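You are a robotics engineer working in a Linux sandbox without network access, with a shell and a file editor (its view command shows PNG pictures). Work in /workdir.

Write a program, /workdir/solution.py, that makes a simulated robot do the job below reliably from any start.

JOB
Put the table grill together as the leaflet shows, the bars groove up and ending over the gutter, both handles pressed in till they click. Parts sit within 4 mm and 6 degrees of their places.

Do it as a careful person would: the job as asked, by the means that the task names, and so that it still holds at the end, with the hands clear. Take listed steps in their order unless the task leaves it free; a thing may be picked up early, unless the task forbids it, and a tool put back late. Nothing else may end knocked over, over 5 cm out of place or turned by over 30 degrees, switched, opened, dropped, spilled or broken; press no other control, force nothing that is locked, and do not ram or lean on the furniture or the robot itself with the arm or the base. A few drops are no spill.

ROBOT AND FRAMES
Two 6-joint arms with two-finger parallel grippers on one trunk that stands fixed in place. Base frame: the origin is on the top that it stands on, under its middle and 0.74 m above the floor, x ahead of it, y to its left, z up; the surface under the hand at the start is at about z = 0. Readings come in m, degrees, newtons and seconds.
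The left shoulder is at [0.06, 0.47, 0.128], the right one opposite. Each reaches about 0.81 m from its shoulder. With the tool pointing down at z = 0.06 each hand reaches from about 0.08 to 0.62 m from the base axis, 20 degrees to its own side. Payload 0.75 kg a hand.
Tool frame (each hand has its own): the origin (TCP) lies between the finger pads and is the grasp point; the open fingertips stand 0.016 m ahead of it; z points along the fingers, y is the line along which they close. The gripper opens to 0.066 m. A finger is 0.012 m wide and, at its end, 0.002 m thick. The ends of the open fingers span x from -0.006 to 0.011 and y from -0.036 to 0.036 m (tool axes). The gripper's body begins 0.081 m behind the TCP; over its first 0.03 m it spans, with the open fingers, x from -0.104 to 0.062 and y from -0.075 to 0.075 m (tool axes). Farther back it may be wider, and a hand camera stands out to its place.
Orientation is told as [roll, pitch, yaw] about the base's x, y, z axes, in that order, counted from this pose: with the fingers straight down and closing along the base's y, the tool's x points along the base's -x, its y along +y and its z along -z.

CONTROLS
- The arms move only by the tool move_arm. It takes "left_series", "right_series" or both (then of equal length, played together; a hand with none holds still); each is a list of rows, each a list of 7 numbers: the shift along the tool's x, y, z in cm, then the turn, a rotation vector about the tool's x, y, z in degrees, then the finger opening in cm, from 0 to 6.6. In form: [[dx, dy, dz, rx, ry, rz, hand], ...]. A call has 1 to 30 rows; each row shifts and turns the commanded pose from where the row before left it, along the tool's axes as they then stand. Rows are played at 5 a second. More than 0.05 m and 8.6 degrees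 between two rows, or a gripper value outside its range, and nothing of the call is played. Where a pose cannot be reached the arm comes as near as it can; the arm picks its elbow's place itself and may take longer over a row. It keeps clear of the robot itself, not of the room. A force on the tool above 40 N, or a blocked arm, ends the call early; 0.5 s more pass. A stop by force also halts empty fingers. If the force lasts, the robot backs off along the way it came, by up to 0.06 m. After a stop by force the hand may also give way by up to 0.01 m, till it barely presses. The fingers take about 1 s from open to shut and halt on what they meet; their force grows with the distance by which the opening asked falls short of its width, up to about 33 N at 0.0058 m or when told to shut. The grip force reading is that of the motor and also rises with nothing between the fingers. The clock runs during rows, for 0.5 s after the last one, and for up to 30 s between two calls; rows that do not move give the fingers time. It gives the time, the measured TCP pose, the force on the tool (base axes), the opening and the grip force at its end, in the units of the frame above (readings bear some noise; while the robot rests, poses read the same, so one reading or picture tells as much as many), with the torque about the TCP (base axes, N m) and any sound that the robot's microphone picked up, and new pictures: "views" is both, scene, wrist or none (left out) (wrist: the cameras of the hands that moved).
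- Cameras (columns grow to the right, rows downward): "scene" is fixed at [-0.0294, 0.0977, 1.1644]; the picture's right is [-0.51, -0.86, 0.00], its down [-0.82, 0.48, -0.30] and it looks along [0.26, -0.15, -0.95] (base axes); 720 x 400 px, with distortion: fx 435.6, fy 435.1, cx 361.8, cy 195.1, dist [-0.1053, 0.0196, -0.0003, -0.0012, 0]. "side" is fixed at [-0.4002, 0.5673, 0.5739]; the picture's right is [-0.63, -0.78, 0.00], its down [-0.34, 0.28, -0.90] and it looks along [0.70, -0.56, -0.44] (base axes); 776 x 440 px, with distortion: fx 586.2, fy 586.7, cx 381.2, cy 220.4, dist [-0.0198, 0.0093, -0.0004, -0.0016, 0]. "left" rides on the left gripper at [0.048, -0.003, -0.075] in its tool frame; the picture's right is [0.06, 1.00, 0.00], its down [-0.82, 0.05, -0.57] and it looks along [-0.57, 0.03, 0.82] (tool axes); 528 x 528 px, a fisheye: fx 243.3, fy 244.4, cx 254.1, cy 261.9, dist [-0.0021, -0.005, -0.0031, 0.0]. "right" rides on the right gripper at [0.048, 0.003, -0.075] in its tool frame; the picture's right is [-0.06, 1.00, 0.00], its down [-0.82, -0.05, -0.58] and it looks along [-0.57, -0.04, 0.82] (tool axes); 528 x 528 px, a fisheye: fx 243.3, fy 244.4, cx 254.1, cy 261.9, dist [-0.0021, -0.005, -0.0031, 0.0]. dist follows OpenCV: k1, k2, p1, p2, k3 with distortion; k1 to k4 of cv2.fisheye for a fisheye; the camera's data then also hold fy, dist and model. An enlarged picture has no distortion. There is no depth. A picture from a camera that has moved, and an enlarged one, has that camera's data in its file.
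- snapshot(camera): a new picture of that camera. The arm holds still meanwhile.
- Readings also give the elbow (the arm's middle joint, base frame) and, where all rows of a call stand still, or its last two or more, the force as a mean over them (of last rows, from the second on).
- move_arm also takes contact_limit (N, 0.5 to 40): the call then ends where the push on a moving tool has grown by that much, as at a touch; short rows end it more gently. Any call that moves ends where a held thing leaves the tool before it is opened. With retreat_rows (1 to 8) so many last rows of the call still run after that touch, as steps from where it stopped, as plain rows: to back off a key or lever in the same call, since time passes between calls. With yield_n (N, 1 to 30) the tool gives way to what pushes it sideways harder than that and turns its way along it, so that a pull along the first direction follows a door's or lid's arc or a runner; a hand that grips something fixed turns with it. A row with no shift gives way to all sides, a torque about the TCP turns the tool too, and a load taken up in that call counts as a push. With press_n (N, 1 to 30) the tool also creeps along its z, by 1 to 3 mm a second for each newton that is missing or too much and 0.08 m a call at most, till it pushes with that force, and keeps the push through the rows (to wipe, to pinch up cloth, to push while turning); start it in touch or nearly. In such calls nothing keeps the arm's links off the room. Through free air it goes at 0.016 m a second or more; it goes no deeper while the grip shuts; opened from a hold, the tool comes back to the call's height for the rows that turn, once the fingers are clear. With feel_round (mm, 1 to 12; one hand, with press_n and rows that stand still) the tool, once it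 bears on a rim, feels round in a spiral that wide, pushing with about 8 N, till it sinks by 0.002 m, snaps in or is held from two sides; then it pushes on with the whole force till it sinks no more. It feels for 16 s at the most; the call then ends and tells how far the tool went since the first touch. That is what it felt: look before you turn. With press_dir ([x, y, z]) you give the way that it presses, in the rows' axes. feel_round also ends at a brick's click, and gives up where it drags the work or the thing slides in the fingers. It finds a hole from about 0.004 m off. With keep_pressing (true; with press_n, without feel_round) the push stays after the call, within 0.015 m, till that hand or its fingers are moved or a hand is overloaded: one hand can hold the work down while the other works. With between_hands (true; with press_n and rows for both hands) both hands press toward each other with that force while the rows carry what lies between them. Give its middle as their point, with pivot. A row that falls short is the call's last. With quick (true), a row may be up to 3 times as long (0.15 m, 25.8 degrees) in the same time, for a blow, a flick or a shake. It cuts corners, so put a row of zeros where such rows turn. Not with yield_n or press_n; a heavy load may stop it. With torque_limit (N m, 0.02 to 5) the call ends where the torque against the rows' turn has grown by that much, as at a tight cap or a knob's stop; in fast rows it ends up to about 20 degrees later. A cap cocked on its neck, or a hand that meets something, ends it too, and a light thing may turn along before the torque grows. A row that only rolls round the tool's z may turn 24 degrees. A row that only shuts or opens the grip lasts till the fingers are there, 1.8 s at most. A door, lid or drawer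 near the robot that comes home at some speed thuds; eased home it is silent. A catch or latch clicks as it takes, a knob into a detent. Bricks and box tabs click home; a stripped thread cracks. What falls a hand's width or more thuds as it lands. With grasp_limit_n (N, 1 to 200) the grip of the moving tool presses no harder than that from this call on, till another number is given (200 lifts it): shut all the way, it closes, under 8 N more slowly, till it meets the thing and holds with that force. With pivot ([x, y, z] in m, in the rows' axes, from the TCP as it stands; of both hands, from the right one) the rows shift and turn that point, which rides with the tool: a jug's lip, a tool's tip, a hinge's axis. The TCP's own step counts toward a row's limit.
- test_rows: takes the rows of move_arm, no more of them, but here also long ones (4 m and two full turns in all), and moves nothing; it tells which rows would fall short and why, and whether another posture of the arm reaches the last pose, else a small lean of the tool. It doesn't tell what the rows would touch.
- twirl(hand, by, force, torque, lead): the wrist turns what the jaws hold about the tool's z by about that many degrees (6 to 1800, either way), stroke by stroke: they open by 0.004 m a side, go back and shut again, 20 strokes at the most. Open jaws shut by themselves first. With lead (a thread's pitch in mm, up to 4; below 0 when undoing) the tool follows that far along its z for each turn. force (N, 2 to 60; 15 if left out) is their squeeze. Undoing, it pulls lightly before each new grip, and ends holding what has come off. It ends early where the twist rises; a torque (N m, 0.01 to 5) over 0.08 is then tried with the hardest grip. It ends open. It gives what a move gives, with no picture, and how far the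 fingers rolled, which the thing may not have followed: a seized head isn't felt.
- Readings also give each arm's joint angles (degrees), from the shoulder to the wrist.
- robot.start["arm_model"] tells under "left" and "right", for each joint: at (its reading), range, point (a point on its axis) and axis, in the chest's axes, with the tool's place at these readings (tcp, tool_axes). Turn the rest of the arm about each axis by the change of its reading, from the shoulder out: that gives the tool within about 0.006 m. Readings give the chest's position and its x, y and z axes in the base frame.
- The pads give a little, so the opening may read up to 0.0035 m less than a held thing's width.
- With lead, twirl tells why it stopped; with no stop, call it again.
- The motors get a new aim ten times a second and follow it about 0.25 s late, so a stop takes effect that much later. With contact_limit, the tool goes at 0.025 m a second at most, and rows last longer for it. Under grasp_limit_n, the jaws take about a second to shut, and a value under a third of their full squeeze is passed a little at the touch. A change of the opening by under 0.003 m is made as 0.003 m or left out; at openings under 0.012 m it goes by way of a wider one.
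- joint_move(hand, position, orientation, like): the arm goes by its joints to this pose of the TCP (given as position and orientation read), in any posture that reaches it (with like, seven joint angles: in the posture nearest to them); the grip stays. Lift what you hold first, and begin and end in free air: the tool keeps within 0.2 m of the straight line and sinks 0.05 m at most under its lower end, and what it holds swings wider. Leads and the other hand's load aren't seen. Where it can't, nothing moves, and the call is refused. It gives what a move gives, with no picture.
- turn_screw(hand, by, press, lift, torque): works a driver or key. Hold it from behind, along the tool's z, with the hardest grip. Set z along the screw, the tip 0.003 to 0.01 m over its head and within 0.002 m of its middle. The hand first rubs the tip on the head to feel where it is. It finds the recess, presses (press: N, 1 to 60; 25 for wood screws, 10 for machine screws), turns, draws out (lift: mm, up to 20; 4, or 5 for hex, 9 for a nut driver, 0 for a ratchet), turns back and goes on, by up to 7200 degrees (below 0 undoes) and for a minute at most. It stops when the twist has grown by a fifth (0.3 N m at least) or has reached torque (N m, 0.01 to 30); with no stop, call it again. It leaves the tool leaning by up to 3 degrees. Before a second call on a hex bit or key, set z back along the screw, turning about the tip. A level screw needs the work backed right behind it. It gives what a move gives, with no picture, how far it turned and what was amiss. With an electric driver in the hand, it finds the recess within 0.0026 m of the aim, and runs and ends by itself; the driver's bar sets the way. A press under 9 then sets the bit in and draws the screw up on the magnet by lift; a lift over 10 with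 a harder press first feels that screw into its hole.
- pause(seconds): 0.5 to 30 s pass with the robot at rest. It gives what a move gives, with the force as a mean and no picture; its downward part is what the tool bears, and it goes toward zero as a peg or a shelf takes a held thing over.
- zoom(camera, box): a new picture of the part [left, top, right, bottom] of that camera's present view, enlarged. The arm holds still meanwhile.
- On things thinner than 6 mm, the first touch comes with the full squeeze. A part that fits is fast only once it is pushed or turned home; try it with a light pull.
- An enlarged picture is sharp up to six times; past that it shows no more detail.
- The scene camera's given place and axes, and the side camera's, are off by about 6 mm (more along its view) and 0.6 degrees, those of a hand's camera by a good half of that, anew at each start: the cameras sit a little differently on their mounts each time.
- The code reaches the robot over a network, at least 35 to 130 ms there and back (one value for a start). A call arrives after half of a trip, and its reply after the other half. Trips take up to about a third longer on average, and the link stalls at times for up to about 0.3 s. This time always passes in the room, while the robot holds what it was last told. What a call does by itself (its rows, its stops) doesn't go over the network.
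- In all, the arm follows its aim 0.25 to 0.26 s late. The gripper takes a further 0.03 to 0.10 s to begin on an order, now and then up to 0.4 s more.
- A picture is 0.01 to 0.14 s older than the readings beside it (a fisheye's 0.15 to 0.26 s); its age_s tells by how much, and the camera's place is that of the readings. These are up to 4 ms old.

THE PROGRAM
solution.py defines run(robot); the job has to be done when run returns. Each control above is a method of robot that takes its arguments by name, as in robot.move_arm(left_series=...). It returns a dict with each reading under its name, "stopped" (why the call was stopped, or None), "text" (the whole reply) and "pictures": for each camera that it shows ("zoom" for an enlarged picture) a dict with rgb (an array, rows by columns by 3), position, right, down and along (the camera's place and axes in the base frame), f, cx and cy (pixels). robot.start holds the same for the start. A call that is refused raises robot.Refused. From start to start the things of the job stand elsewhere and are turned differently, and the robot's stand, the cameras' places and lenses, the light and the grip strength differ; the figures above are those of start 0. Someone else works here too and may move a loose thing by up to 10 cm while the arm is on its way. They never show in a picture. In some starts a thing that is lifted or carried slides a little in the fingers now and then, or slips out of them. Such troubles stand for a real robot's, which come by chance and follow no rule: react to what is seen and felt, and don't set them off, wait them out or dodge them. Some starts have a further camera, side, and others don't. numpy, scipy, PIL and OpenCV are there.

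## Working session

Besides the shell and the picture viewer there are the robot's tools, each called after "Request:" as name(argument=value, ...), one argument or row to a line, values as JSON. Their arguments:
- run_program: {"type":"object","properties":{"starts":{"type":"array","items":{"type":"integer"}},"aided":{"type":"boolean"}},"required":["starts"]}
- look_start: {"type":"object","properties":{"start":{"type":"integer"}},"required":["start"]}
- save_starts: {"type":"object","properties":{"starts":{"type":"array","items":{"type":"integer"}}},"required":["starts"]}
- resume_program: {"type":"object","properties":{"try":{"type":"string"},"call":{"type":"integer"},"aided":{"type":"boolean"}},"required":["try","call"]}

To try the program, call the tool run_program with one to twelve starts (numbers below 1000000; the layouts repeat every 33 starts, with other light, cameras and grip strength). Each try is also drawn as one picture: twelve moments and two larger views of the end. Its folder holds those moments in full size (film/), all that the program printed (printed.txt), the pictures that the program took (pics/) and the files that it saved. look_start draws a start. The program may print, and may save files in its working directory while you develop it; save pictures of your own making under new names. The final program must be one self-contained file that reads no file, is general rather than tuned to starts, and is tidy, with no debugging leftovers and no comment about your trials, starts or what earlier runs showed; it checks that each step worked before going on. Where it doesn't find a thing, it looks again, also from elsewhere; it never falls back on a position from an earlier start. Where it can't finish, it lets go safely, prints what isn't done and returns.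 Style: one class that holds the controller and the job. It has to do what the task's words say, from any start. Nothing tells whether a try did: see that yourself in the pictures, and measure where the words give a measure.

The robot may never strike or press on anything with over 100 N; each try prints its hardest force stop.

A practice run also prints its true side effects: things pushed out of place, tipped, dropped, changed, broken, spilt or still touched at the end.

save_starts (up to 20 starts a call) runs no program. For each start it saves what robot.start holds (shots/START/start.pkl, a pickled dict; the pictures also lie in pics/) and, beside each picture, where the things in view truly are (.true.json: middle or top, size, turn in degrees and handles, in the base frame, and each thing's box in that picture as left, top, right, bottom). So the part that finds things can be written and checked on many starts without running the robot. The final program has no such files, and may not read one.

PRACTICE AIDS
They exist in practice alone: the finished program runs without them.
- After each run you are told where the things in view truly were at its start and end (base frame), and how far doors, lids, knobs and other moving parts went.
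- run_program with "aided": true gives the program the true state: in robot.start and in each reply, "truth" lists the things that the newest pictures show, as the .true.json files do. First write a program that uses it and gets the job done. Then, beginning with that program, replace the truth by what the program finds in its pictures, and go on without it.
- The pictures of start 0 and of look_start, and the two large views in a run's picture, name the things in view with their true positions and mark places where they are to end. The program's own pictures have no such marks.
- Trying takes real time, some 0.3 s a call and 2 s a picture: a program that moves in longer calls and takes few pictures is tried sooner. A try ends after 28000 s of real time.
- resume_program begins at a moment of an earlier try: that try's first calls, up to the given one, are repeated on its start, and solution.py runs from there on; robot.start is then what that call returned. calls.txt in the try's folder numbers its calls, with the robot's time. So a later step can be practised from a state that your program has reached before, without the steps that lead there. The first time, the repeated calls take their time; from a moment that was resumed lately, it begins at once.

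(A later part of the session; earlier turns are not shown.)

```bash
cd /workdir && cat src/e_steps.py src/b_parts.py
```

```text
# ---------------------------------------------------------------- the leaflet's steps, and ways to hold the parts

def make_step(name, kind, place, slope=0.0, cant=0.0, mouth=8.0, yaw=0.0):
    """A part's seat in the firebox. It is let go canted about its lower edge; its guides begin `mouth` higher."""
    seat = pose(np.array(place) * MM) @ spin(x=slope) @ spin(z=yaw)
    edge = pose([0, -np.sign(cant) * SHAPES[kind].high[1], 0])
    return Record(name=name, kind=kind, seat=seat, loose=seat @ edge @ spin(x=cant) @ inv(edge), mouth=mouth * MM,
                  lead=np.sign(cant) * np.array([0, 2.5 * MM, 0]),
                  care={"handle": 3, "bar": 2}.get(kind, 1), hover=max(125 - place[2], mouth + 25) * MM)


STEPS = ([make_step(f"brick {n}", "brick", (0, s * 35.5, 32), cant=s * 9, mouth=6) for n, s in enumerate(SIDES, 1)]
         + [make_step("ember pan", "pan", (0, 0, 52), mouth=49),
            make_step("grease cup", "cup", (96, -104, 22.8), mouth=6),
            make_step("gutter", "gutter", (0, -99.5, 65.7)),
            make_step("upper rail", "rail", (0, 55, 83), mouth=18),
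            make_step("lower rail", "rail", (0, -55, 78), mouth=18)]
         + [make_step(f"bar {n}", "bar", (x, -7, 99), slope=2.6, yaw=90) for n, x in enumerate(NOTCHES, 1)]
         + [make_step(f"handle {n}", "handle", (s * 134, 0, 130.8), mouth=20.5, yaw=90) for n, s in enumerate(SIDES, 1)])

# The parts that bar the way to a part once they are in.
COVERS = {"brick": ("pan",), "pan": ("rail",), "cup": ("gutter",), "gutter": ("bar",), "rail": ("bar",)}
# Pinches across a part's length: y and z of the fingertips, the hand's roll about x, the width (mm), and a cost.
PINCHES = {
    "brick": [(0, 7, 0, 50, 0), (0, 9, 10, 50, 5), (0, 9, -10, 50, 5), (0, 12.5, 12, 50, 12), (0, 12.5, -12, 50, 12)]
             + [(s * 10, 10, -s * 90, 20, 1) for s in SIDES],
    "pan": [(s * 44.6, 5.5, 0, 1.8, 0) for s in SIDES],
    "cup": [(0, 14, 0, 36, 0), (0, 22, 0, 36, 1), (0, 20, 180, 36, 1)],
    "gutter": [(0, 5, 0, 26.6, 0), (0, 13, 180, 26.6, 0)] + [(s * 12.55, 5.5, 0, 1.5, 0.2) for s in SIDES]
              + [(-s * 4, 9, -s * 90, 18, 1) for s in SIDES],
    "rail": [(0, 9, 0, 4, 0), (0, 21, 180, 4, 0), (0, 19, 0, 4, 8)] + [(-s * 2, 15, -s * 90, 30, 0) for s in SIDES],
    "bar": [(0, 3.5, 0, 24, 0), (0, 7.5, 0, 24, 2.5), (0, 21, 180, 24, 0.5)]
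           + [(-s * 7.5, 7.7, -s * 49, 21.5, 4) for s in SIDES],
    "handle": [(6 * np.sin(r * DEG), -6 * np.cos(r * DEG), r, 18.4, (r / 90) ** 2 / 2) for r in range(-135, 136, 15)],
}
# Pinches across a handle's peg: the place along it (mm), and a cost.
PEG_PINCHES = ((-25, 4), (-52, 6))
# Places along the part (mm), and the distance from its middle that costs one point.
SLIDES = {"brick": ((0, 10, 20), 10), "pan": ((0, 25, 50), 25), "cup": ((0,), 1), "gutter": ((0, 25, 50), 35),
          "rail": ((0, 38, 76), 45), "bar": ((0, 20, 40, 60), 35), "handle": ((0, 12, 28), 20)}


@functools.cache
def symmetries(kind):
    """Changes of a part's pose that leave it looking the same."""
    turns = [spin(z=z) for z in range(0, 360, 15 if kind == "cup" else 180)]
    if kind == "brick":
        turns += [pose([0, 0, 20 * MM]) @ spin(x=180) @ T for T in turns]
    return np.array(turns)


@functools.cache
def grasps_of(kind):
    """Tool poses in the part's frame at which a hand can close on it; those that a symmetry links form a family."""
    slides, scale = SLIDES[kind]
    slides = sorted({s * x for x in slides for s in SIDES})
    tilts = range(-40, 41, 20) if kind == "handle" else range(-60, 61, 5 if kind == "cup" else 10)
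    pinches = [(pose(np.array([x, y, z]) * MM) @ spin(x=roll + 180), width, cost + (x / scale) ** 2)
               for (y, z, roll, width, cost), x in itertools.product(PINCHES[kind], slides)]
    if kind == "handle":
        pinches += [(pose(np.array([28, 0, z]) * MM) @ spin(y=90) @ spin(x=roll) @ pose([0, 0, 5 * MM]), 6, cost)
                    for z, cost in PEG_PINCHES for roll in (60, 75, 90, 105, 120, -60, -75, -90, -105, -120)]
    rows = []
    for (T, width, cost), tilt, flip in itertools.product(pinches, tilts, (0, 180)):
        back = 6 * abs(np.sin(tilt * DEG)) + 8 * np.cos(tilt * DEG)
        T = T @ pose([0, 0, -back * MM]) @ spin(y=tilt) @ spin(z=flip) @ pose([0, 0, -8 * MM])
        rows.append((T, width * MM, cost + (tilt / 30) ** 2))
    T, width, cost = map(np.array, zip(*rows))
    wide, shut = (clearance(gripper_spheres(T, width + extra), [(SHAPES[kind], np.eye(4))], 0.005) for extra in (0.01, 0))
    fits = np.flatnonzero((wide > 2 * MM) & (shut > (-0.3 if kind == "handle" else -3) * MM))
    T = (symmetries(kind)[:, None] @ T[fits]).reshape(-1, 4, 4)
    _, first, number = np.unique(T.round(5).reshape(-1, 16) + 0.0, axis=0, return_index=True, return_inverse=True)
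    family, source = number.reshape(-1, len(fits)).min(0)[first % len(fits)], fits[first % len(fits)]
    return Record(T=T[first], width=width[source], cost=cost[source], family=family)


def crowding(kind, T, width, options):
    """The cost of closing a second hand at each of the grasps `options` while one holds the part at T."""
    grasps = grasps_of(kind)
    spheres = gripper_spheres(grasps.T[options], grasps.width[options] + 0.012)
    room = clearance(spheres, gripper_solids(T, width + 0.012), 0.015)
    return np.where(room > 0.006, (0.015 - room) / 0.005, np.inf)


def mismatch(kind, T, goal):
    """The distance and the angle by which a part lies off a goal, whichever way round."""
    angles = [norm(twist_between(T, G)[3:]) for G in goal @ symmetries(kind)]
    angle = np.arccos(min(T[:3, 2] @ goal[:3, 2], 1)) if kind == "cup" else min(angles)
    return norm(middle_of(kind, T) - middle_of(kind, goal)), angle


def rolled(kind, T, eye):
    """A part's pose, and its other rests about the same axis, which look much the same from a distant eye."""
    rolls = {"bar": (0, 41, -41, 90, -90), "gutter": (0, 90, -90), "rail": (0, 90, -90),
             "handle": (0, 45, -45, 66, -66, 85, -85, 108, -108)}.get(kind, ())
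    mark = np.zeros(3) if kind == "handle" else middle_of(kind, np.eye(4))
    ray, poses = apply(T, mark) - eye, [T]
    for roll in rolls:
        R = level(T) @ rest_pose(kind, roll, 0)
        R = shifted(R, eye + ray * (apply(R, mark)[2] - eye[2]) / ray[2] - apply(R, mark))
        if np.dot(mismatch(kind, R, T), (200, 5)) > 1:
            poses.append(R)
    return poses
# ---------------------------------------------------------------- the grill's parts and their stands (mm)

NOTCHES = (-95, -57, -19, 19, 57, 95)
SIDES = (-1, 1)


def firebox_shape():
    """Its origin is on the table under the body's middle; the gutter's side is -y, the cup's end +x."""
    solids = tray(125, 80, (28, 92), 3, 4)
    solids += [box((-101, 101), (-9.3, 9.3), (32, 36)), prism(circle((96, -104), 22, 24), 2, (18, 28.7))]
    rings = [((96, -104), 18.6, 28.7)]
    for s in SIDES:
        solids += [box((s * 125, s * 143), (-40, 40), (64, 88)),
                   box((s * 101, s * 105), (-61.5, 61.5), (32, 38)),
                   box((-105, 105), (s * 61.5, s * 65.5), (32, 38)),
                   box((s * 42, s * 58), (-80, -117), (62.6, 65.7)),
                   box((s * 42, s * 58), (-114, -117), (65.7, 73.7)),
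                   box((s * 42, s * 58), (-80, -85), (65.7, 73.7))]
        for t, top, floor in ((1, 101, 83), (-1, 96, 78)):
            rings.append(((s * 134, t * 28), 3.2, 88))
            for u in SIDES:
                post = [(t * 55 + u * y, z) for y, z in ((2.5, 50), (6.5, 50), (6.5, top), (4.5, top), (2.5, top - 4))]
                solids.append(prism(post, 0, (s * 115, s * 122)))
            solids.append(box((s * 115, s * 122), (t * 52.5, t * 57.5), (floor - 6, floor)))
            hip = box((s * 100, s * 118), (t * 55, t * 73), (28,))
            solids.append(np.vstack([hip, hip + [s * 8, t * 8, -28]]))
    return make_shape(solids, rings)


def bar_shape():
    solids = []
    for s in SIDES:
        solids += [prism([(0, 0), (s * 12, 10.4), (s * 10.5, 11.3), (0, 2)], 0, (-95, 95)),
                   prism([(s * 12, 10.4), (s * 12, 18), (s * 10.5, 18), (s * 10.5, 11.3)], 0, (-95, 95))]
    return make_shape(solids)


def comb(half_length, height, depth, ends, chamfer=0):
    """A strip with six notches."""
    low = height - depth
    solids = [prism([(a, 0), (b, 0), (b, low), (b - 12.5, height), (a + 12.5, height), (a, low)], 1, ends)
              for a, b in zip(NOTCHES, NOTCHES[1:])]
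    for s in SIDES:
        outline = [(95, 0), (half_length - chamfer, 0), (half_length, chamfer), (half_length, height),
                   (107.5, height), (95, low)]
        solids.append(prism([(s * x, z) for x, z in outline], 1, ends))
    return solids


def handle_shape():
    """Its origin is the middle of the grip; the pegs point along -z."""
    solids = [np.vstack([prism(circle((0, 0), 9.2), 0, (-36.7, 36.7)), prism(circle((0, 0), 7), 0, (-40, 40))])]
    for s in SIDES:
        centre = (s * 28, 0)
        solids += [np.vstack([prism(circle(centre, 3, 16), 2, (-5, -58.8)), prism(circle(centre, 1.7, 16), 2, (-62.3,))]),
                   prism(circle(centre, 6, 16), 2, (-42.3, -38.3))]
    return make_shape(solids, step=7)


def rail_rack_shape():
    solids = [box((-100, 100), (-40, 40), (0, 5))]
    solids += [box((s * 72, s * 88), y, (5, 15.5)) for s in SIDES for y in ((-40, -27.8), (-22.2, 22.2), (27.8, 40))]
    return make_shape(solids)


SHAPES = {
    "firebox": firebox_shape(),
    "brick": make_shape([box((-100, 100), (-25, 25), (0, 20))], rounding=1.3),
    "pan": make_shape(tray(119.5, 45.5, (0, 19), 1.8, 1.8)),
    "cup": make_shape([prism(circle((0, 0), 18, 24), 2, (0, 34))], [((0, 0), 16.5, 34)]),
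    "gutter": make_shape(tray(110, 13.3, (0, 18), 1.5, 1.5)),
    "rail": make_shape(comb(121, 30, 11.15, (-2, 2), 3)),
    "bar": bar_shape(),
    "handle": handle_shape(),
    "rail rack": rail_rack_shape(),
    "bar rack": make_shape(comb(122, 21, 11.15, (-60, -50)) + comb(122, 21, 11.15, (50, 60))
                           + [box((-8, 8), (-50, 50), (0, 5))]),
    "block": make_shape([box((-45, 45), (-50, 50), (0, 24))],
                        [((s * 28, t * 33), 3.4, 24) for s in SIDES for t in SIDES]),
    "leaflet": make_shape([prism([(0, 0), (3, 0), (152, 257), (149, 257)], 1, (-215, 215))], step=20),
}
```

```bash
cd /workdir && cat src/a_geom.py
```

```text
import collections
import contextlib
import functools
import itertools
import re
from types import SimpleNamespace as Record

import cv2
import numpy as np
from scipy.linalg import block_diag
from scipy.spatial import ConvexHull
from scipy.spatial.transform import Rotation

MM = 1e-3
DEG = np.pi / 180
UP = np.array([0.0, 0.0, 1.0])
inv = np.linalg.inv
norm = np.linalg.norm


# ---------------------------------------------------------------- poses

def turn(vector):
    """Rotation matrix of a rotation vector."""
    return cv2.Rodrigues(np.asarray(vector, float))[0]


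def turn_of(matrix):
    """Rotation vector of a rotation matrix."""
    return Rotation.from_matrix(matrix).as_rotvec()


def pose(position=(0, 0, 0), axes=np.eye(3)):
    """One pose, or as many as there are positions or axes."""
    T = np.zeros(max(np.shape(position)[:-1], axes.shape[:-2]) + (4, 4))
    T[..., :3, :3], T[..., :3, 3], T[..., 3, 3] = axes, position, 1
    return T


def spin(x=0.0, y=0.0, z=0.0):
    """Pose that only turns, by a rotation vector in degrees."""
    return pose(axes=turn(np.array([x, y, z]) * DEG))


def apply(T, points):
    return points @ T[:3, :3].T + T[:3, 3]


def nudged(T, twist):
    """T shifted by twist[:3] and turned about its own origin by twist[3:], both in outer axes."""
    return pose(T[:3, 3] + twist[:3], turn(twist[3:]) @ T[:3, :3])


def twist_between(A, B):
    """The twist with nudged(A, twist) == B."""
    return np.r_[B[:3, 3] - A[:3, 3], turn_of(B[:3, :3] @ A[:3, :3].T)]


def shifted(T, shift):
    return pose(T[:3, 3] + shift, T[:3, :3])


def level(T):
    """The upright pose on the table under T whose x points the same way."""
    return pose([T[0, 3], T[1, 3], 0], turn(UP * np.arctan2(T[1, 0], T[0, 0])))


def spread(shift_mm, turn_deg, axes=np.eye(3)):
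    """Covariance of a twist from its deviations along the given axes."""
    deviations = np.r_[np.ones(3) * shift_mm * MM, np.ones(3) * turn_deg * DEG]
    B = np.kron(np.eye(2), axes)
    return B @ np.diag(deviations ** 2) @ B.T


def lever(arm):
    """Matrix that carries a twist from one point to the point `arm` away from it."""
    L = np.eye(6)
    L[:3, 3:] = np.cross(np.eye(3), arm).T
    return L


# ---------------------------------------------------------------- shapes (given in mm)

def box(x, y, z):
    return np.array(list(itertools.product(x, y, z)), float)


def prism(outline, axis, ends):
    return np.array([np.insert(np.asarray(p, float), axis, e) for p in outline for e in ends])


def circle(centre, radius, sides=20):
    angles = np.arange(sides) * 2 * np.pi / sides
    return np.column_stack([np.cos(angles), np.sin(angles)]) * radius + centre


def tray(x, y, z, wall, floor):
    """Open box with half-lengths x and y."""
    rise = (z[0] + floor, z[1])
    return ([box((-x, x), (-y, y), (z[0], rise[0]))]
            + [box((s * x, s * (x - wall)), (wall - y, y - wall), rise) for s in (-1, 1)]
            + [box((-x, x), (s * y, s * (y - wall)), rise) for s in (-1, 1)])


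def depth_inside(shape, points):
    """How deep each point lies in the shape; negative outside."""
    heights = points @ shape.planes[:, :3].T + shape.planes[:, 3]
    return -np.maximum.reduceat(heights, shape.first, axis=-1).min(-1)


def make_shape(solids, rings=(), step=10.0, rounding=0.0):
    """Union of convex solids, with its edges cut into short pieces. Rings are drawn on its upward faces."""
    planes, first, pieces = [], [], []

    def add_edge(a, b, one, other):
        count = max(1, round(norm(b - a) / (step * MM)))
        for k in range(count):
            pieces.append([a + (b - a) * (k + 0.5) / count, (b - a) / count / 2, one, other])

    for corners in solids:
        hull = ConvexHull(corners * MM)
        first.append(sum(map(len, planes)))
        planes.append(np.unique(hull.equations.round(7), axis=0))
        for face, neighbours in enumerate(hull.neighbors):
            for k, other in enumerate(neighbours):
                normals = hull.equations[[face, other], :3]
                if face < other and normals[0] @ normals[1] < 0.9999:
                    add_edge(*hull.points[np.delete(hull.simplices[face], k)], *normals)
    shape = Record(planes=np.vstack(planes), first=np.array(first), corners=np.vstack(solids) * MM,
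                   solids=[corners * MM for corners in solids], rounding=rounding * MM)
    mid, half, one, other = np.array(pieces).transpose(1, 0, 2)
    across = np.cross(half / norm(half, axis=1)[:, None], one)
    angles = (np.arange(24) + 0.5) * np.pi / 12
    around = mid + 0.2 * MM * (np.cos(angles)[:, None, None] * one + np.sin(angles)[:, None, None] * across)
    filled = (depth_inside(shape, around) > 0).sum(0)
    smooth = (one * other).sum(1) > 0.9
    real = (filled < 21) & ((filled != 12) | smooth)
    real &= ~np.triu(norm(mid[:, None] - mid, axis=2) < 0.3 * MM, 1).any(0)
    pieces = [piece for piece, keep in zip(pieces, real) if keep]
    for centre, radius, height in rings:
        outline = np.insert(circle(centre, radius, 12 if radius > 8 else 8), 2, height, axis=1) * MM
        middle = outline.mean(0)
        for a, b in zip(outline, np.roll(outline, 1, 0)):
            bulge = radius * MM / norm((a + b) / 2 - middle)
            pieces.append([middle + ((a + b) / 2 - middle) * (1 + 2 * bulge) / 3, (b - a) / 2, UP, UP])
    shape.mid, shape.half, shape.one, shape.other = np.array(pieces).transpose(1, 0, 2)
    bend = (shape.one * shape.other).sum(1)
    shape.smooth = (bend > 0.9) & (bend < 0.9999)
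    shape.low, shape.high = shape.corners.min(0), shape.corners.max(0)
    return shape


def hidden_by(shape, eye, points):
    """Which points the shape hides from the eye (all in the shape's frame)."""
    hidden = np.zeros(len(points), bool)
    rays = points - eye
    with np.errstate(divide="ignore", invalid="ignore"):
        a, b = (shape.low - eye) / rays, (shape.high - eye) / rays
        enter, leave = np.minimum(a, b).max(1), np.maximum(a, b).min(1)
        near = np.flatnonzero((enter < leave) & (enter < 1) & (leave > 0))
        height = shape.planes[:, :3] @ eye + shape.planes[:, 3] + 0.15 * MM
        slope = rays[near] @ shape.planes[:, :3].T
        cross = -height / slope
    if len(near):
        enter = np.maximum.reduceat(np.where(slope < 0, cross, 0), shape.first, axis=1)
        leave = np.minimum.reduceat(np.where(slope >= 0, cross, 1), shape.first, axis=1)
        hidden[near] = ((enter > 0) & (enter < np.minimum(leave, 1))).any(1)
    return hidden


# ---------------------------------------------------------------- pictures

def make_view(picture):
    """A picture, slightly smoothed, with its camera's nominal pose and lens."""
    u, _, vt = np.linalg.svd(np.column_stack([picture["right"], picture["down"], picture["along"]]))
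    rgb = np.asarray(picture["rgb"], np.float32)
    return Record(image=cv2.GaussianBlur(rgb + 16, (0, 0), 0.6),
                  T=pose(picture["position"], u @ vt), f=np.array([picture["f"], picture.get("fy", picture["f"])]),
                  centre=np.array([picture["cx"], picture["cy"]]), dist=picture.get("dist"),
                  fisheye=picture.get("model") == "fisheye", size=np.array(rgb.shape[1::-1]), explained=None)


def project(view, points):
    """Pixels of points given in the camera's frame."""
    xy, z = points[..., :2], points[..., 2:]
    if view.fisheye:
        r = norm(xy, axis=-1, keepdims=True) + 1e-12
        angle = np.minimum(np.arctan2(r, z), 1.6)
        xy = xy / r * angle * np.polyval([*view.dist[::-1], 1], angle ** 2)
    else:
        xy = xy / np.maximum(z, 1e-3)
        if view.dist is not None:
            k1, k2, p1, p2, k3 = view.dist
            xy = np.clip(xy, -1.5, 1.5)
            r2 = (xy ** 2).sum(-1, keepdims=True)
            slant = np.array([p2, p1])
            xy = xy * (np.polyval([k3, k2, k1, 1], r2) + 2 * (xy @ slant)[..., None]) + slant * r2
    return xy * view.f + view.centre


def in_view(view, pixels, margin=4):
    inside = ((pixels > margin) & (pixels < view.size - 1 - margin)).all(-1)
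    if view.fisheye:
        inside &= norm(pixels - view.centre, axis=-1) < view.size[0] / 2 - margin
    return inside


def sample(image, pixels):
    pixels = pixels.astype(np.float32)
    return cv2.remap(image, pixels[..., 0], pixels[..., 1], cv2.INTER_LINEAR, borderMode=cv2.BORDER_REPLICATE)


def visible_edges(view, camera, shape, T, blockers=()):
    """Indices of the shape's edge pieces that the camera sees; blockers are further (shape, pose) pairs."""
    eye = apply(inv(T), camera[:3, 3])
    rays = eye - shape.mid
    facing = (rays * shape.one).sum(1) > 0, (rays * shape.other).sum(1) > 0
    seen = np.where(shape.smooth, facing[0] ^ facing[1], facing[0] | facing[1])
    seen &= in_view(view, project(view, apply(inv(camera) @ T, shape.mid)))
    index = np.flatnonzero(seen)
    for blocker, B in [(shape, T), *blockers]:
        into = inv(B) @ T
        ends = np.vstack([shape.mid[index] + k * shape.half[index] for k in (-0.7, 0.7)])
        hidden = hidden_by(blocker, apply(into, eye), apply(into, ends))
        index = index[~hidden.reshape(2, -1).any(0)]
    return index


def edge_motion(view, camera, mid, half, origin):
    """Where model pieces lie in the picture, and how they move across it with a twist of the model about origin."""
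    into = inv(camera)
    centre = project(view, apply(into, mid))
    along = (project(view, apply(into, mid + half)) - project(view, apply(into, mid - half))) / 2
    length = norm(along, axis=1) + 1e-9
    normal = along[:, ::-1] * [1, -1] / length[:, None]
    push = np.column_stack([((project(view, apply(into, mid + e * 1e-5)) - centre) * normal).sum(1)
                            for e in np.eye(3)]) / 1e-5
    return centre, along, normal, np.hstack([push, np.cross(mid - origin, push)]), np.minimum(length / 4, 1)


def doubled(runs):
    """Unit vectors at twice the angles of lines in a picture: the same whichever way along a line one goes."""
    angles = 2 * np.arctan2(runs[:, 1], runs[:, 0])
    return np.column_stack([np.cos(angles), np.sin(angles)])


def measure_edges(view, camera, mid, half, origin, covariance, most=5):
    """Offsets and strengths of picture edges across each model piece, as far out as the pose's covariance asks."""
    centre, along, normal, jacobian, weight = edge_motion(view, camera, mid, half, origin)
    reach = np.clip(3 * np.sqrt(((jacobian @ covariance) * jacobian).sum(1)) + 2.5, 0, 70)
    steps = np.arange(-int(reach.max()) - 3, int(reach.max()) + 4)
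    line = centre[:, None] + normal[:, None] * steps[:, None]
    profile = np.mean([sample(view.image, line + k * along[:, None]) for k in np.linspace(-0.8, 0.8, 7)], axis=0)
    rise = (profile[:, 2:] - profile[:, :-2]) / 2
    slope, contrast = norm(rise, axis=2), norm(rise / profile[:, 1:-1], axis=2)[:, 1:-1]
    before, here, after = slope[:, :-2], slope[:, 1:-1], slope[:, 2:]
    offsets = steps[2:-2] + 0.5 * (after - before) / np.maximum(2 * here - before - after, 1e-6)
    peak = (here >= before) & (here > after) & (np.abs(offsets) < reach[:, None]) & in_view(view, line[:, 2:-2], 2)
    strength = np.where(peak, contrast ** 2 / (contrast ** 2 + 0.03 ** 2), 0)
    if view.explained is not None:
        strength *= 1 - 0.7 * ((sample(view.explained, line[:, 2:-2]) * doubled(along)[:, None]).sum(-1) > 0.9)
    order = np.argsort(-np.where(peak, contrast * np.exp(-(offsets / reach[:, None]) ** 2), 0), axis=1)[:, :most]
    strength = np.take_along_axis(strength, order, 1)
    offsets = np.where(strength > 0, np.take_along_axis(offsets, order, 1), 0)
    return Record(jacobian=jacobian, offsets=offsets, strength=strength, weight=weight)


def agree(found, twists, blur):
    """For each twist and piece: how well a found edge lies under the piece, and that edge's offset."""
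    miss = found.offsets - (twists @ found.jacobian.T)[..., None]
    fit = found.strength * np.exp(-0.5 * (miss / blur) ** 2)
    return fit.max(-1), (fit * found.offsets).sum(-1) / (fit.sum(-1) + 1e-12)


def solve_edges(found, mean, covariance, search, tries, rng):
    """The twist that lays most pieces on found edges, under a Gaussian prior; and its information matrix."""
    J, prior = found.jacobian, inv(covariance)
    width = max(np.sqrt(((J @ search) * J).sum(1).mean()), 0.8)
    twists = rng.multivariate_normal(np.zeros(len(mean)), search, 8 * tries, method="cholesky")
    twists[0] = 0
    blurs = np.geomspace(np.clip(width / 3, 0.9, 6), 0.7, 9)
    for k, blur in enumerate(blurs):
        fit, target = agree(found, twists, blur)
        merit = 0.6 * fit @ found.weight - 0.5 * (((twists - mean) @ prior) * (twists - mean)).sum(1)
        keep = np.argsort(-merit)[:tries if k < 6 else 4]
        trust = 0.6 * found.weight * fit[keep] / (fit[keep] + 0.3) / blur ** 2
        information = (trust[:, None] * J.T) @ J
        twists = np.linalg.solve(information + prior, ((trust * target[keep]) @ J + prior @ mean)[..., None])[..., 0]
    return twists[0], information[0]


def seen_pieces(sight, shape, T):
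    """Middles and half-lengths, in outer axes, of the shape's edge pieces that a sight takes in."""
    index = visible_edges(sight.view, sight.camera, shape, T, sight.blockers)
    mid, half, one, other = (v[index] for v in (shape.mid, shape.half, shape.one, shape.other))
    if shape.rounding:
        rays = apply(inv(T), sight.camera[:3, 3]) - mid
        outline = (((rays * one).sum(1) > 0) ^ ((rays * other).sum(1) > 0))[:, None]
        out = np.where(outline, np.cross(rays, half), one + other)
        out *= np.sign((out * (one + other)).sum(1, keepdims=True)) / norm(out, axis=1, keepdims=True)
        mid = mid + shape.rounding * (out - one - other)
    return apply(T, mid), half @ T[:3, :3].T


def explain(sight, solids):
    """Marks the edges of known (shape, pose) pairs in a sight's picture, so that they tell little for other things."""
    marks = sight.view.explained = np.zeros((*sight.view.size[::-1], 2), np.float32)
    for shape, T in solids:
        mid, half = seen_pieces(sight, shape, T)
        a, b = (project(sight.view, apply(inv(sight.camera), mid + s * half)) for s in (-1, 1))
        for line, mark in zip(np.rint(np.stack([a, b], 1)).astype(np.int32), doubled(b - a)):
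            cv2.polylines(marks, [line], False, mark.tolist(), 4)


def fit_pose(sights, shape, T, covariance, tries=48):
    """Fits the shape's pose to sights, starting from T with this covariance.

    A sight holds a view, its camera's pose, the doubt in that pose (or None) and what blocks the view. Gives the
    pose, what the pictures tell about it, and the share of the pieces that lie on edges: in all, in each sight, and
    (as firmness) in the direction of shift where it is least.
    """
    rng, blocks = np.random.default_rng(0), [covariance]
    mixes = np.tile(np.eye(6, 6 + 6 * sum(sight.doubt is not None for sight in sights)), (len(sights), 1, 1))
    for sight, mix in zip(sights, mixes):
        if sight.doubt is not None:
            mix[:, 6 * len(blocks):6 * len(blocks) + 6] = np.eye(6)
            from_camera = lever((T - sight.camera)[:3, 3])
            blocks.append(from_camera @ sight.doubt @ from_camera.T)
    prior = search = block_diag(*blocks)
    state = np.zeros(len(prior))
    result = Record(T=T, information=np.zeros((6, 6)), support=0.0, each=np.zeros(len(sights)), count=0, firmness=0.0)
    for count in (tries, max(tries // 2, 1), 1):
        batches = []
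        for number, (sight, mix) in enumerate(zip(sights, mixes)):
            apparent = nudged(T, mix @ state)
            mid, half = seen_pieces(sight, shape, apparent)
            if len(mid):
                batch = measure_edges(sight.view, sight.camera, mid, half, apparent[:3, 3], mix @ search @ mix.T)
                batch.jacobian, batch.sight = batch.jacobian @ mix, np.full(len(mid), number)
                batches.append(batch)
        if not batches:
            return result
        found = Record(**{name: np.concatenate([getattr(b, name) for b in batches]) for name in vars(batches[0])})
        change, information = solve_edges(found, -state, prior, search, count, rng)
        state, search = state + change, inv(inv(prior) + information / 30)
        fit = agree(found, change, 0.9)[0]
        held, every = (np.bincount(found.sight, w, len(sights)) for w in (fit * found.weight, found.weight))
        push = found.jacobian[:, :2] / (norm(found.jacobian[:, :3], axis=1)[:, None] + 1e-9)
        shares = np.linalg.solve((push.T * found.weight) @ push + 0.5 * np.eye(2), (push.T * fit * found.weight) @ push)
        result = Record(T=nudged(T, state[:6]), information=information[:6, :6], count=every.sum(),
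                        support=held.sum() / (every.sum() + 1e-9), each=(held + 1.5) / (every + 3),
                        firmness=np.linalg.eigvals(shares).real.min())
    return result
```

```bash
cd /workdir && cat src/c_arm.py; cat tools/dev_tail.py; cat tools/redo.py; cat tools/ed.py
```

```text
# ---------------------------------------------------------------- the arms

DOWN_AXES = np.diag([-1.0, 1.0, -1.0])
JOINTS = [0, 1, 3, 4, 5, 6]
ELBOW_SET_OFF = np.arctan2(0.05955, 0.3)


def about(axis, angles):
    """Rotation matrices about the x (0), y (1) or z (2) axis."""
    angles = np.asarray(angles)
    R = np.zeros(angles.shape + (3, 3))
    i, j = (axis + 1) % 3, (axis + 2) % 3
    R[..., axis, axis] = 1
    R[..., i, i] = R[..., j, j] = np.cos(angles)
    R[..., j, i] = np.sin(angles)
    R[..., i, j] = -R[..., j, i]
    return R


def read_pose(reply, hand):
    axes = Rotation.from_euler("xyz", reply[hand + "_orientation"], degrees=True).as_matrix() @ DOWN_AXES
    return pose(reply[hand + "_position"], axes)


def rows_through(poses, opening):
    """The rows that lead through tool poses; a step too long for one row is split."""
    rows = []
    for A, B in zip(poses, poses[1:]):
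        twist = twist_between(A, B)
        count = int(max(norm(twist[:3]) / 0.049, norm(twist[3:]) / (8.4 * DEG))) + 1
        for k in range(count):
            axes = nudged(A, twist * k / count)[:3, :3]
            rows.append([*(twist[:3] @ axes * 100 / count), *(twist[3:] @ axes / DEG / count), 100 * opening])
    return np.round(rows, 5).tolist()


def separation(A, B, radius):
    """How far apart poses are; a turn counts as the way of a point at this radius."""
    return np.maximum(norm((A - B)[..., :3, 3], axis=-1), radius * norm((A - B)[..., :3, :3], axis=(-2, -1)) / np.sqrt(2))


def arm_geometry(start, hand):
    model = start["arm_model"][hand]
    points = np.array(model["point"])
    signs = np.where(np.isin(JOINTS, (0, 4, 6)), np.sign(model["axis"][0][2]), 1)
    limits = np.sort(np.array(model["range"])[JOINTS] * signs[:, None] * DEG, axis=1) + [5 * DEG, -5 * DEG]
    limits[2], limits[4, 0] = ELBOW_SET_OFF + np.array([16, 140]) * DEG, 10 * DEG
    return Record(shoulder=points[1] + start["chest position"], upper=norm(points[3] - points[1]),
                  fore=norm(points[5] - points[3]), tool=norm(model["tcp"] - points[5]), limits=limits,
                  signs=signs)


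def forward(arm, q):
    """Tool poses at joint angles q, with each joint's axis and a point on it."""
    waist = about(2, q[..., 0])
    fore = waist @ about(1, q[..., 1] + q[..., 2])
    roll = fore @ about(2, q[..., 3])
    tool = roll @ about(1, q[..., 4]) @ about(2, q[..., 5])
    elbow = arm.shoulder + arm.upper * (waist @ about(1, q[..., 1] + ELBOW_SET_OFF))[..., 2]
    wrist = elbow + arm.fore * fore[..., 2]
    T = pose(wrist + arm.tool * tool[..., 2], tool)
    shoulder = np.broadcast_to(arm.shoulder, elbow.shape)
    axes = np.stack([waist[..., 2], waist[..., 1], waist[..., 1], fore[..., 2], roll[..., 1], tool[..., 2]], -2)
    return T, axes, np.stack([shoulder, shoulder, elbow, wrist, wrist, wrist], -2)


def inverse(arm, T):
    """Joint angles, elbow up and wrist bent forward, for tool poses; and the angle left to the nearest limit."""
    wrist = T[..., :3, 3] - arm.tool * T[..., :3, 2] - arm.shoulder
    reach = norm(wrist, axis=-1)
    bend = (reach ** 2 - arm.upper ** 2 - arm.fore ** 2) / (2 * arm.upper * arm.fore)
    elbow = np.arccos(np.clip(bend, -1, 1))
    lean = np.arctan2(norm(wrist[..., :2], axis=-1), wrist[..., 2])
    lean = lean - np.arctan2(arm.fore * np.sin(elbow), arm.upper + arm.fore * np.cos(elbow))
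    waist = np.arctan2(wrist[..., 1], wrist[..., 0])
    R = np.swapaxes(about(2, waist) @ about(1, lean + elbow), -1, -2) @ T[..., :3, :3]
    q = np.stack([waist, lean - ELBOW_SET_OFF, elbow + ELBOW_SET_OFF, np.arctan2(R[..., 1, 2], R[..., 0, 2]),
                  np.arccos(np.clip(R[..., 2, 2], -1, 1)), np.arctan2(R[..., 2, 1], -R[..., 2, 0])], -1)
    slack = np.minimum(q - arm.limits[:, 0], arm.limits[:, 1] - q).min(-1)
    return q, np.minimum(slack, (norm(wrist[..., :2], axis=-1) - 0.1) * 4)


def finger_shape():
    """The finger on the tool's +y side, with its tip's inner face at y = 0."""
    def section(half_width, y, z):
        return box((-half_width, half_width), y, (z,))
    solids = [np.vstack([section(6, (0, 1.5), 16), section(22, (0, 25), -39)]), box((-20, 20), (0, 40), (-78, -39))]
    solids += [prism(circle((s * 15.5, -48), 11.5, 8), 1, (0, 25)) for s in SIDES]
    return make_shape(solids)


def finger_spheres():
    spheres = [(x, 15.5, z, 11.5) for x in (-15.5, 0, 15.5) for z in (-48, -64)]
    for u in np.linspace(0, 1, 12):
        for x in np.linspace(-1, 1, 3 if u < 0.4 else 5) * (6 + 16 * u):
            spheres += [(x, 1.5 + 23.5 * u, 16 - 55 * u, u), (x, 3 * u, 16 - 55 * u, 0)]
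    return np.array(spheres) * MM


FINGER, FINGER_SPHERES = finger_shape(), finger_spheres()
PALM = make_shape([box((-32, 32), (-77, 77), (-105, -73)), box((32, 66), (-30, 30), (-105, -68)),
                   box((-115, -32), (-30, 30), (-145, -90)), box((-35, 35), (-35, 35), (-235, -105))], step=100)
PALM_SPHERES = np.array([(x, y, -90, 19) for x in (-13, 13) for y in range(-60, 61, 20)]
                        + [(47, -14, -87, 21), (47, 14, -87, 21), (-50, 0, -115, 29), (-88, 0, -118, 33)]
                        + [(0, 0, z, 39) for z in (-130, -165, -200)]) * MM
LINK = make_shape([box((-40, 40), (-40, 40), (-40, 345))], step=400)
MAST = make_shape([prism(circle((0, 0), 57, 8), 2, (0, 80)), prism(circle((0, 0), 38, 8), 2, (80, 130)),
                   np.vstack([prism(circle((x, 0), 28, 8), 2, (z,)) for x, z in ((0, 130), (-140, 620))])], step=600)
FOOT = make_shape([prism(circle((0, 0), 100, 8), 2, (0, 80)), prism(circle((0, 0), 65, 8), 2, (80, 170))], step=600)


def carried(T, spheres):
    """Spheres (x, y, z, radius) at each of the poses T."""
    centres = spheres[:, :3] @ np.swapaxes(T[..., :3, :3], -1, -2) + T[..., None, :3, 3]
    return np.concatenate([centres, np.broadcast_to(spheres[:, 3:], centres.shape[:-1] + (1,))], -1)


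def gripper_spheres(T, gap):
    """The spheres of grippers at the poses T, each with its own gap."""
    spheres = carried(T, np.vstack([FINGER_SPHERES, FINGER_SPHERES * [1, -1, 1, 1], PALM_SPHERES]))
    side = np.repeat([0.5, -0.5, 0], [len(FINGER_SPHERES), len(FINGER_SPHERES), len(PALM_SPHERES)])
    spheres[..., :3] += (np.asarray(gap)[..., None] * side)[..., None] * T[..., None, :3, 1]
    return spheres


def shape_spheres(shape, T):
    """Points on the edges of a shape at the poses T, as spheres without size."""
    return carried(T, np.insert(shape.mid[::len(shape.mid) // 80 + 1], 3, 0, axis=1))


def height_of(spheres):
    return (spheres[..., 2] - spheres[..., 3]).min(-1)


def gripper_solids(T, gap):
    return [(FINGER, T @ spin(z=z) @ pose([0, gap / 2, 0])) for z in (0, 180)] + [(PALM, T)]


def link_solids(arm, q):
    _, axes, points = forward(arm, q)
    links = []
    for start, end in ((points[1], points[2]), (points[2], points[3])):
        along = (end - start) / norm(end - start)
        links.append((LINK, pose(start, np.column_stack([np.cross(axes[1], along), axes[1], along]))))
    return links


def forearm_spheres(arm, q):
    points = forward(arm, q)[2]
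    centres = points[..., 2:3, :] + np.linspace(0, 0.85, 7)[:, None] * (points[..., 3:4, :] - points[..., 2:3, :])
    return np.concatenate([centres, np.full(centres.shape[:-1] + (1,), 0.035)], -1)


def clearances(spheres, solids, horizon=0.04):
    """The distance of each set of spheres from each of the (shape, pose) pairs, told up to a horizon."""
    centres, radii = spheres[..., :3], spheres[..., 3]
    rooms = np.full(radii.shape[:-1] + (len(solids),), horizon)
    low, high = (f(centres.reshape(-1, 3), axis=0) + s * (horizon + 0.04) for f, s in ((np.min, -1), (np.max, 1)))
    for k, (shape, T) in enumerate(solids):
        corners = apply(T, shape.corners)
        if (corners.max(0) < low).any() or (corners.min(0) > high).any():
            continue
        local = (centres - T[:3, 3]) @ T[:3, :3]
        near = np.maximum(shape.low - local, local - shape.high).max(-1) - radii < horizon
        if near.any():
            room = np.full(radii.shape, horizon)
            room[near] = -depth_inside(shape, local[near]) - radii[near]
            rooms[..., k] = np.minimum(room.min(-1), horizon)
    return rooms


def clearance(spheres, solids, horizon=0.04):
    return clearances(spheres, solids, horizon).min(-1, initial=horizon)


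# ================= dev hooks (never in the final file)
import pickle, time, traceback, sys, os, base64, zlib
np.set_printoptions(precision=1, suppress=True, linewidth=220)
_D = Record(calls=0, t0=time.time(), b=None, n=0, truth=[], sim=0, depth=0, log=[], moves=[])
_KIND={'grill firebox':'firebox','fire brick':'brick','ember pan':'pan','grease cup':'cup','grease gutter':'gutter','notched rail':'rail','grooved grill bar':'bar','wooden grill handle':'handle'}
_NAME={id(v):k for k,v in SHAPES.items()}
_NAME.update({id(FINGER):'FINGER',id(PALM):'PALM',id(LINK):'LINK'});_D.dump=[];_D.pics=[]
_mv=make_view
def make_view(p):
    v=_mv(p);v.number=len(_D.pics);q=dict(p);q['rgb']=cv2.imencode('.jpg',np.asarray(p['rgb'])[...,::-1],[1,95])[1];_D.pics.append(q);return v
_print=print
_LOG=open('dev.txt','w')
def print(*a): _print('[%d]'%_D.calls+' '*_D.depth,*a,flush=True,file=_LOG)
class _Spy:
    def __init__(s,r): s.r=r;s.start=r.start;s.Refused=r.Refused
    def __getattr__(s,name):
        f=getattr(s.r,name)
        def g(**kw):
            r=f(**kw);_D.calls+=1;_D.sim=r.get('time',_D.sim);_D.last=r if 'left_ft_force' in r else getattr(_D,'last',0)
            if name=='move_arm': _D.moves.append((kw,{k:v for k,v in r.items() if k not in('pictures','truth')},[(h.load and h.load.kind) for h in _D.b.hands]))
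            if r.get('truth'): _D.truth=r['truth']
            odd=[l for l in r['text'].split('\n') if not l.startswith(('time','left','right','chest','stops so far')) and name in('move_arm','pause')]
            if odd: print('  TEXT',odd)
            return r
        return g
def _draw(sight,shape,T):
    v=sight.view;im=np.ascontiguousarray((255*np.clip((v.image-16)/255.,0,1)**.65).astype(np.uint8))
    mid,half=seen_pieces(sight,shape,T);M=inv(sight.camera)
    for p,q in zip(project(v,apply(M,mid-.4*half)),project(v,apply(M,mid+.4*half))):
        cv2.line(im,tuple(np.round(p*16).astype(int)),tuple(np.round(q*16).astype(int)),(0,255,0),1,cv2.LINE_AA,4)
    return cv2.resize(im,(528,528)) if im.shape[:2]!=(528,528) else im
_fit=fit_pose
def fit_pose(sights,shape,T,cov,tries=48):
    r=_fit(sights,shape,T,cov,tries);who={'refit.<locals>.fitted':'refit','weigh_up.<locals>.fitted':'weigh'}.get(sys._getframe(1).f_code.co_qualname[13:],sys._getframe(1).f_code.co_name);k=_NAME.get(id(shape))
    if who in('judge',): return r
    if who=='fit_near': who=sys._getframe(2).f_code.co_name
    tw=twist_between(T,r.T);s=''
    fr=sys._getframe(1).f_locals;h=fr.get('hand') if who=='anchor' else None
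    _D.dump.append(dict(who=who,call=_D.calls,kind=k,T=T,cov=cov,tries=tries,out=r.T,support=r.support,count=r.count,truth=_D.truth,
        hand=h and (h.name,h.q-h.offsets,h.load and h.load.kind,h.lag),
        sights=[(x.view.number,x.camera,x.doubt,[(_NAME[id(a)],b) for a,b in x.blockers]) for x in sights]))
    if k in _KIND.values() and _D.truth:
        c=[np.array(t['centre'])-middle_of(k,r.T) for t in _D.truth if _KIND.get(t['name'])==k]
        if c: s='truth-fit %s'%(min(c,key=norm)*1000)
    line='fit %s/%s n=%d sup %.2f/%s firm %.2f cnt %d d %s %s %s'%(who,k,len(sights),r.support,'/'.join('%.2f'%e for e in r.each),r.firmness,r.count,tw[:3]*1000,tw[3:]/DEG,s)
    if who=='anchor':
        if VERBOSE>3 or (r.count>60 and min(r.support,r.firmness)<.45 and VERBOSE): print(' ',line)
        return r
    if who in('inspect','is_astray') and VERBOSE<4 and (tries<48 or min(r.support,r.firmness)>.5 and norm(tw[:3])<.0025): return r
    if who=='is_astray': print(' ',line);return r
    if who=='inspect': return r
    _D.log.append((line,sights,shape,r.T,r.support,r))
    return r
def _flush():
    if not _D.log: return
    n=max(len(l[1]) for l in _D.log);last=[l for l in _D.log if len(l[1])==n]
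    line,sights,shape,T,_,_=max(last,key=lambda l:conviction(l[5]))
    if VERBOSE>3:
        for l in last: print(' ',l[0])
    else: print(' ',line,' others',sorted([round(float(l[4]),2) for l in last])[::-1][:6] if len(last)>1 else '')
    cv2.imwrite('o%04d_%s.jpg'%(_D.calls,line.split()[1].replace('/','_')),np.hstack([_draw(s,shape,T) for s in sights[-3:]])[...,::-1]);_D.log=[]
def _wrap(name,show=None):
    f=getattr(GrillBuilder,name,None)
    if not f: return
    def g(self,*a,**kw):
        _flush()
        tag=' '.join(getattr(x,'name',None) or getattr(x,'kind','') for x in a if isinstance(x,Record))
        if show is None: print(name,tag);_D.depth+=1
        try: r=f(self,*a,**kw)
        except Trouble as e:
            _flush()
            if not hasattr(e,'told'): e.told=1;print('TROUBLE',e,_miss2(self,*a) if name=='settle' else '',[x.name for x in traceback.extract_tb(sys.exc_info()[2]) if x.name!='g'])
            raise
        finally:
            if show is None: _D.depth-=1
        _flush()
        if show: s=show(self,r,*a);s and print(name,tag,s)
        return r
    setattr(GrillBuilder,name,g)
def _state(b):
    d={k:v for k,v in vars(b).items() if k!='robot' and not callable(v)}
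    d['furniture']=None;d['first_views']=[];d['last_sights']=collections.deque(maxlen=12)
    for h in d['hands']: h.lens.image=None
    return pickle.dumps(d)
def _miss(s,r,h,T,*a):
    t=twist_between(T,s.tool(h));return VERBOSE>3 and '%s %s lag %s F %s'%(t[:3]*1000,t[3:]/DEG,h.lag/DEG,np.array(_D.last[h.name+'_ft_force']))
def _miss2(s,h,T,*a):
    t=twist_between(T,s.tool(h));return '%s %s lag %s F %s q %s'%(t[:3]*1000,t[3:]/DEG,h.lag/DEG,h.force,h.q/DEG)
def _plan(s,p,thing,*a):
    G=grasps_of(thing.kind).T[p.grasp];return '%s cost %.1f at %s z %s'%(p.hand.name,p.cost,G[:3,3]*1000,np.round(G[:3,2],1))
def _saved(s,r,*a):
    open('state_%04d.pkl'%_D.calls,'wb').write(_state(s));return 'saved t=%.0f real %.0f'%(_D.sim,time.time()-_D.t0)
def _within(s,r,step,thing):
    t=min((twist_between(step.seat@S,inv(s.firebox.T)@thing.T) for S in symmetries(step.kind)),key=lambda t:norm(t[3:]));return 'off seat %s %s'%(t[:3]*1000,t[3:]/DEG)
for _n in('pick','hand_over','install','put_down','take_stock','press_home','seek','nudge','check_grill','finish'): _wrap(_n)
for _n in('inspect','weigh_up','reach_for','stands_in_holes'): _wrap(_n,lambda *a:'')
_wrap('register',lambda s,r,st,t:r and sys._getframe(2).f_code.co_name!='verify' and 'READOPTED');_wrap('settle',_miss);_wrap('plan_pick',_plan);_wrap('verify',_within)
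_wrap('sink',lambda s,r,h,T:'%.1f'%(r*1000));_wrap('close_on',lambda s,r,h,*a:'gap %.1f'%(h.gap*1000))
_wrap('calibrate',lambda s,r:'%s t=%d'%([(h.offsets/DEG) for h in s.hands],_D.sim))
_wrap('take_stock',lambda s,r,*a:' '.join('%s:%.2f%s'%(t.kind[:3],t.score,'!'*(t.merit>10)) for t in s.things if hasattr(t,'score') and (t.score<.55 or t.merit>10) and not among(t,s.placed.values()))+' n=%d '%len(s.things)+_saved(s,r))
_wrap('build_in',_saved)
_play=GrillBuilder.play
def _play2(s,h,path,**kw):
    fr=sys._getframe(1)
    while fr and fr.f_code.co_name not in('lower','press_home'): fr=fr.f_back
    q0,l0=h.q.copy(),h.lag.copy()
    try: return _play(s,h,path,**kw)
    finally:
        if fr and 'T' in fr.f_locals:
            T=fr.f_locals['T'];A=s.firebox.T[:3,:3].T;t=twist_between(T,s.tool(h))
            want=twist_between(T,s.tool(h,path[-1])) if len(path) else t*0
            m='%s want %s at %s %s F %s'%(''.join(k[0] for k in kw),A@want[:3]*1000,A@t[:3]*1000,A@t[3:]/DEG,A@_D.last[h.name+'_ft_force'])
            if VERBOSE>3 and len(path): m+=' ask %s got %s lag %s'%((path[-1]-q0)/DEG,(h.q-q0)/DEG,h.lag/DEG)
            if VERBOSE>2 or kw.get('press_n') or (VERBOSE>1 and sys._getframe(3).f_code.co_name=='sink'): print(' ',m)
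GrillBuilder.play=_play2
_bd=GrillBuilder.bear_down
def _bd2(s,h,f):
    T=sys._getframe(1).f_locals['T'];_bd(s,h,f);A=s.firebox.T[:3,:3].T;t=twist_between(T,s.tool(h))
    print('  bear',h.name,f,'at',A@t[:3]*1000,A@t[3:]/DEG,'F',A@h.force,'lag',h.lag/DEG,'lean %.0f'%np.degrees(np.arccos(-T[2,2])))
GrillBuilder.bear_down=_bd2
_mc=make_chart
def make_chart(views,low,high):
    c=_mc(views,low,high);b=_D.b
    if b.first_views and views[0].number==b.first_views[0].number: return c
    _D.charts.append(dict(call=_D.calls,views=[(v.number,v.T) for v in views],low=low,high=high,truth=_D.truth,placed=[(t.kind,t.T) for t in b.placed.values()],
      firebox=b.firebox and b.firebox.T,things=[(t.kind,t.T) for t in b.things]));return c
_D.charts=[]
_st=strays
def strays(chart,kind,known):
    t=time.time();r=_st(chart,kind,known);_D.charts[-1].update(kind=kind,known=[(k.kind,k.T) for k in known])
    print('strays %.0fs'%(time.time()-t),[('%.2f'%f.score,middle_of(kind,f.T)*1000) for f in r[:4]],'truth',[(np.array(t['centre'])*1000,t['tilt']) for t in _D.truth if _KIND.get(t['name'])==kind and not any(k.kind==kind and norm(middle_of(kind,k.T)-t['centre'])<.015 for k in known)]);return r
_follow=GrillBuilder.follow;_D.rng=np.random.default_rng(int(time.time()*1000)%10**6);_D.dropped=set()
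def _follow2(s,h,corners,stride,**kw):
    if DROP and h.load and stride>.02 and h.load.kind in DROP[1] and len(s.placed) not in _D.dropped and _D.rng.random()<DROP[0]:
        _D.dropped.add(len(s.placed));u=_D.rng.random()**1.5*len(corners);C=[h.q,*corners];i=int(u)
        _follow(s,h,[*corners[:i],C[i]+(C[i+1]-C[i])*(u-i+.01)],stride);print('DROP',h.load.kind,h.load.T[:3,3]*1000)
        h.opening=min(h.width+.012,.066);s.play(h,[],still=4);h.opening=0.;s.play(h,[],still=4)
    return _follow(s,h,corners,stride,**kw)
GrillBuilder.follow=_follow2
def run(robot):
    spy=_Spy(robot)
    if RESUME:
        _D.calls=RESUME[0];b=GrillBuilder.__new__(GrillBuilder);vars(b).update(pickle.loads(zlib.decompress(base64.b64decode(RESUME[1]))));b.robot=spy;b.clicked=False
        b.furniture=[(MAST,np.eye(4))]+[(FOOT,pose(h.arm.shoulder*[1,1,0])) for h in b.hands]
    else: b=GrillBuilder(spy)
    _D.b=b
    try: SCRIPT(b)
    except Exception: _flush();print(traceback.format_exc());_print('CRASH',traceback.format_exc()[-200:])
    pickle.dump((_D.dump,_D.pics,{k:v for k,v in robot.start.items() if k!='pictures'}),open('dump.pkl','wb'))
    pickle.dump(_D.charts,open('charts.pkl','wb'))
    pickle.dump(_D.moves,open('moves.pkl','wb'))
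    print('END sim %.0f real %.0f'%(_D.sim,time.time()-_D.t0))
"""Offline access to a run's dump: load(run) -> list of fit records with .sights rebuilt."""
import sys,pickle;sys.path.insert(0,'/workdir/tools')
from lib import *
import lib
np.set_printoptions(precision=1,suppress=True,linewidth=200)
NAMES=dict(SHAPES,FINGER=FINGER,PALM=PALM,LINK=LINK)
class Dump:
    def __init__(s,run):
        import glob
        s.fits,s.pics,s.start=pickle.load(open(glob.glob(f'/workdir/runs/{run}*/dump.pkl')[0],'rb'));s.cache={}
    def view(s,n):
        if n not in s.cache:
            p=dict(s.pics[n]);p['rgb']=cv2.imdecode(p['rgb'],1)[...,::-1];s.cache[n]=make_view(p)
        return s.cache[n]
    def sights(s,d):
        return [Record(view=s.view(n),camera=c,doubt=u,blockers=[(NAMES[a],b) for a,b in bl]) for n,c,u,bl in d['sights']]
def draw(sight,shape,T,im=None,col=(0,255,0)):
    v=sight.view
    if im is None: im=np.ascontiguousarray((255*np.clip((v.image-16)/255.,0,1)**.65).astype(np.uint8))
    mid,half=seen_pieces(sight,shape,T);M=inv(sight.camera)
    for p,q in zip(project(v,apply(M,mid-.4*half)),project(v,apply(M,mid+.4*half))):
        cv2.line(im,tuple(np.round(p*16).astype(int)),tuple(np.round(q*16).astype(int)),col,1,cv2.LINE_AA,4)
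    return im
def builder(path):
    b=GrillBuilder.__new__(GrillBuilder);vars(b).update(pickle.load(open(path,'rb')))
    b.furniture=[(MAST,np.eye(4))]+[(FOOT,pose(h.arm.shoulder*[1,1,0])) for h in b.hands];return b
def moves(run):
    M=pickle.load(open(f'/workdir/runs/{run}/moves.pkl','rb'))
    calls=[int(l.split()[0]) for l in open(f'/workdir/runs/{run}/calls.txt') if 'move_arm' in l]
    return dict(zip(calls[-len(M):],M))
def chart_image(c,things,crop=None,scale=1,col=(0,255,0),im=None):
    low=c.low;high=low+np.array(c.shown.shape)*CELL/2-1e-6
    if im is None:
        im,_=top_view(c.views,low,high);im=np.ascontiguousarray((255*np.clip((np.exp(im)-16)/255,0,1)**.7).astype(np.uint8))
        im=cv2.resize(im,None,fx=scale,fy=scale,interpolation=cv2.INTER_CUBIC)
    for t in things:
        sh=SHAPES[t.kind];i=visible_edges(c.views[0],c.views[0].T,sh,t.T)
        a,b=[(chart_pixels(c,apply(t.T,sh.mid[i]+k*sh.half[i]))+.5)*scale-.5 for k in(-.4,.4)]
        for p,q in zip(a,b): cv2.line(im,tuple(np.rint(p*16).astype(int)),tuple(np.rint(q*16).astype(int)),col,1,cv2.LINE_AA,4)
    if crop is not None:
        (x,y),r=crop;i,j=((np.array([x,y])-low)/(CELL/2)*scale).astype(int);r=int(r/(CELL/2)*scale)
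        im=np.pad(im,((r,r),(r,r),(0,0)))[i:i+2*r,j:j+2*r]
    return im
import sys
def sub(f,*pairs):
    p='/workdir/'+f;s=open(p).read()
    for a,b in zip(pairs[::2],pairs[1::2]):
        assert s.count(a)==1,(s.count(a),a)
        s=s.replace(a,b)
    open(p,'w').write(s)
def between(f,a,b,new):
    p='/workdir/'+f;s=open(p).read();i=s.index(a);j=s.index(b,i+1) if b else len(s)
    open(p,'w').write(s[:i]+new+s[j:])
```

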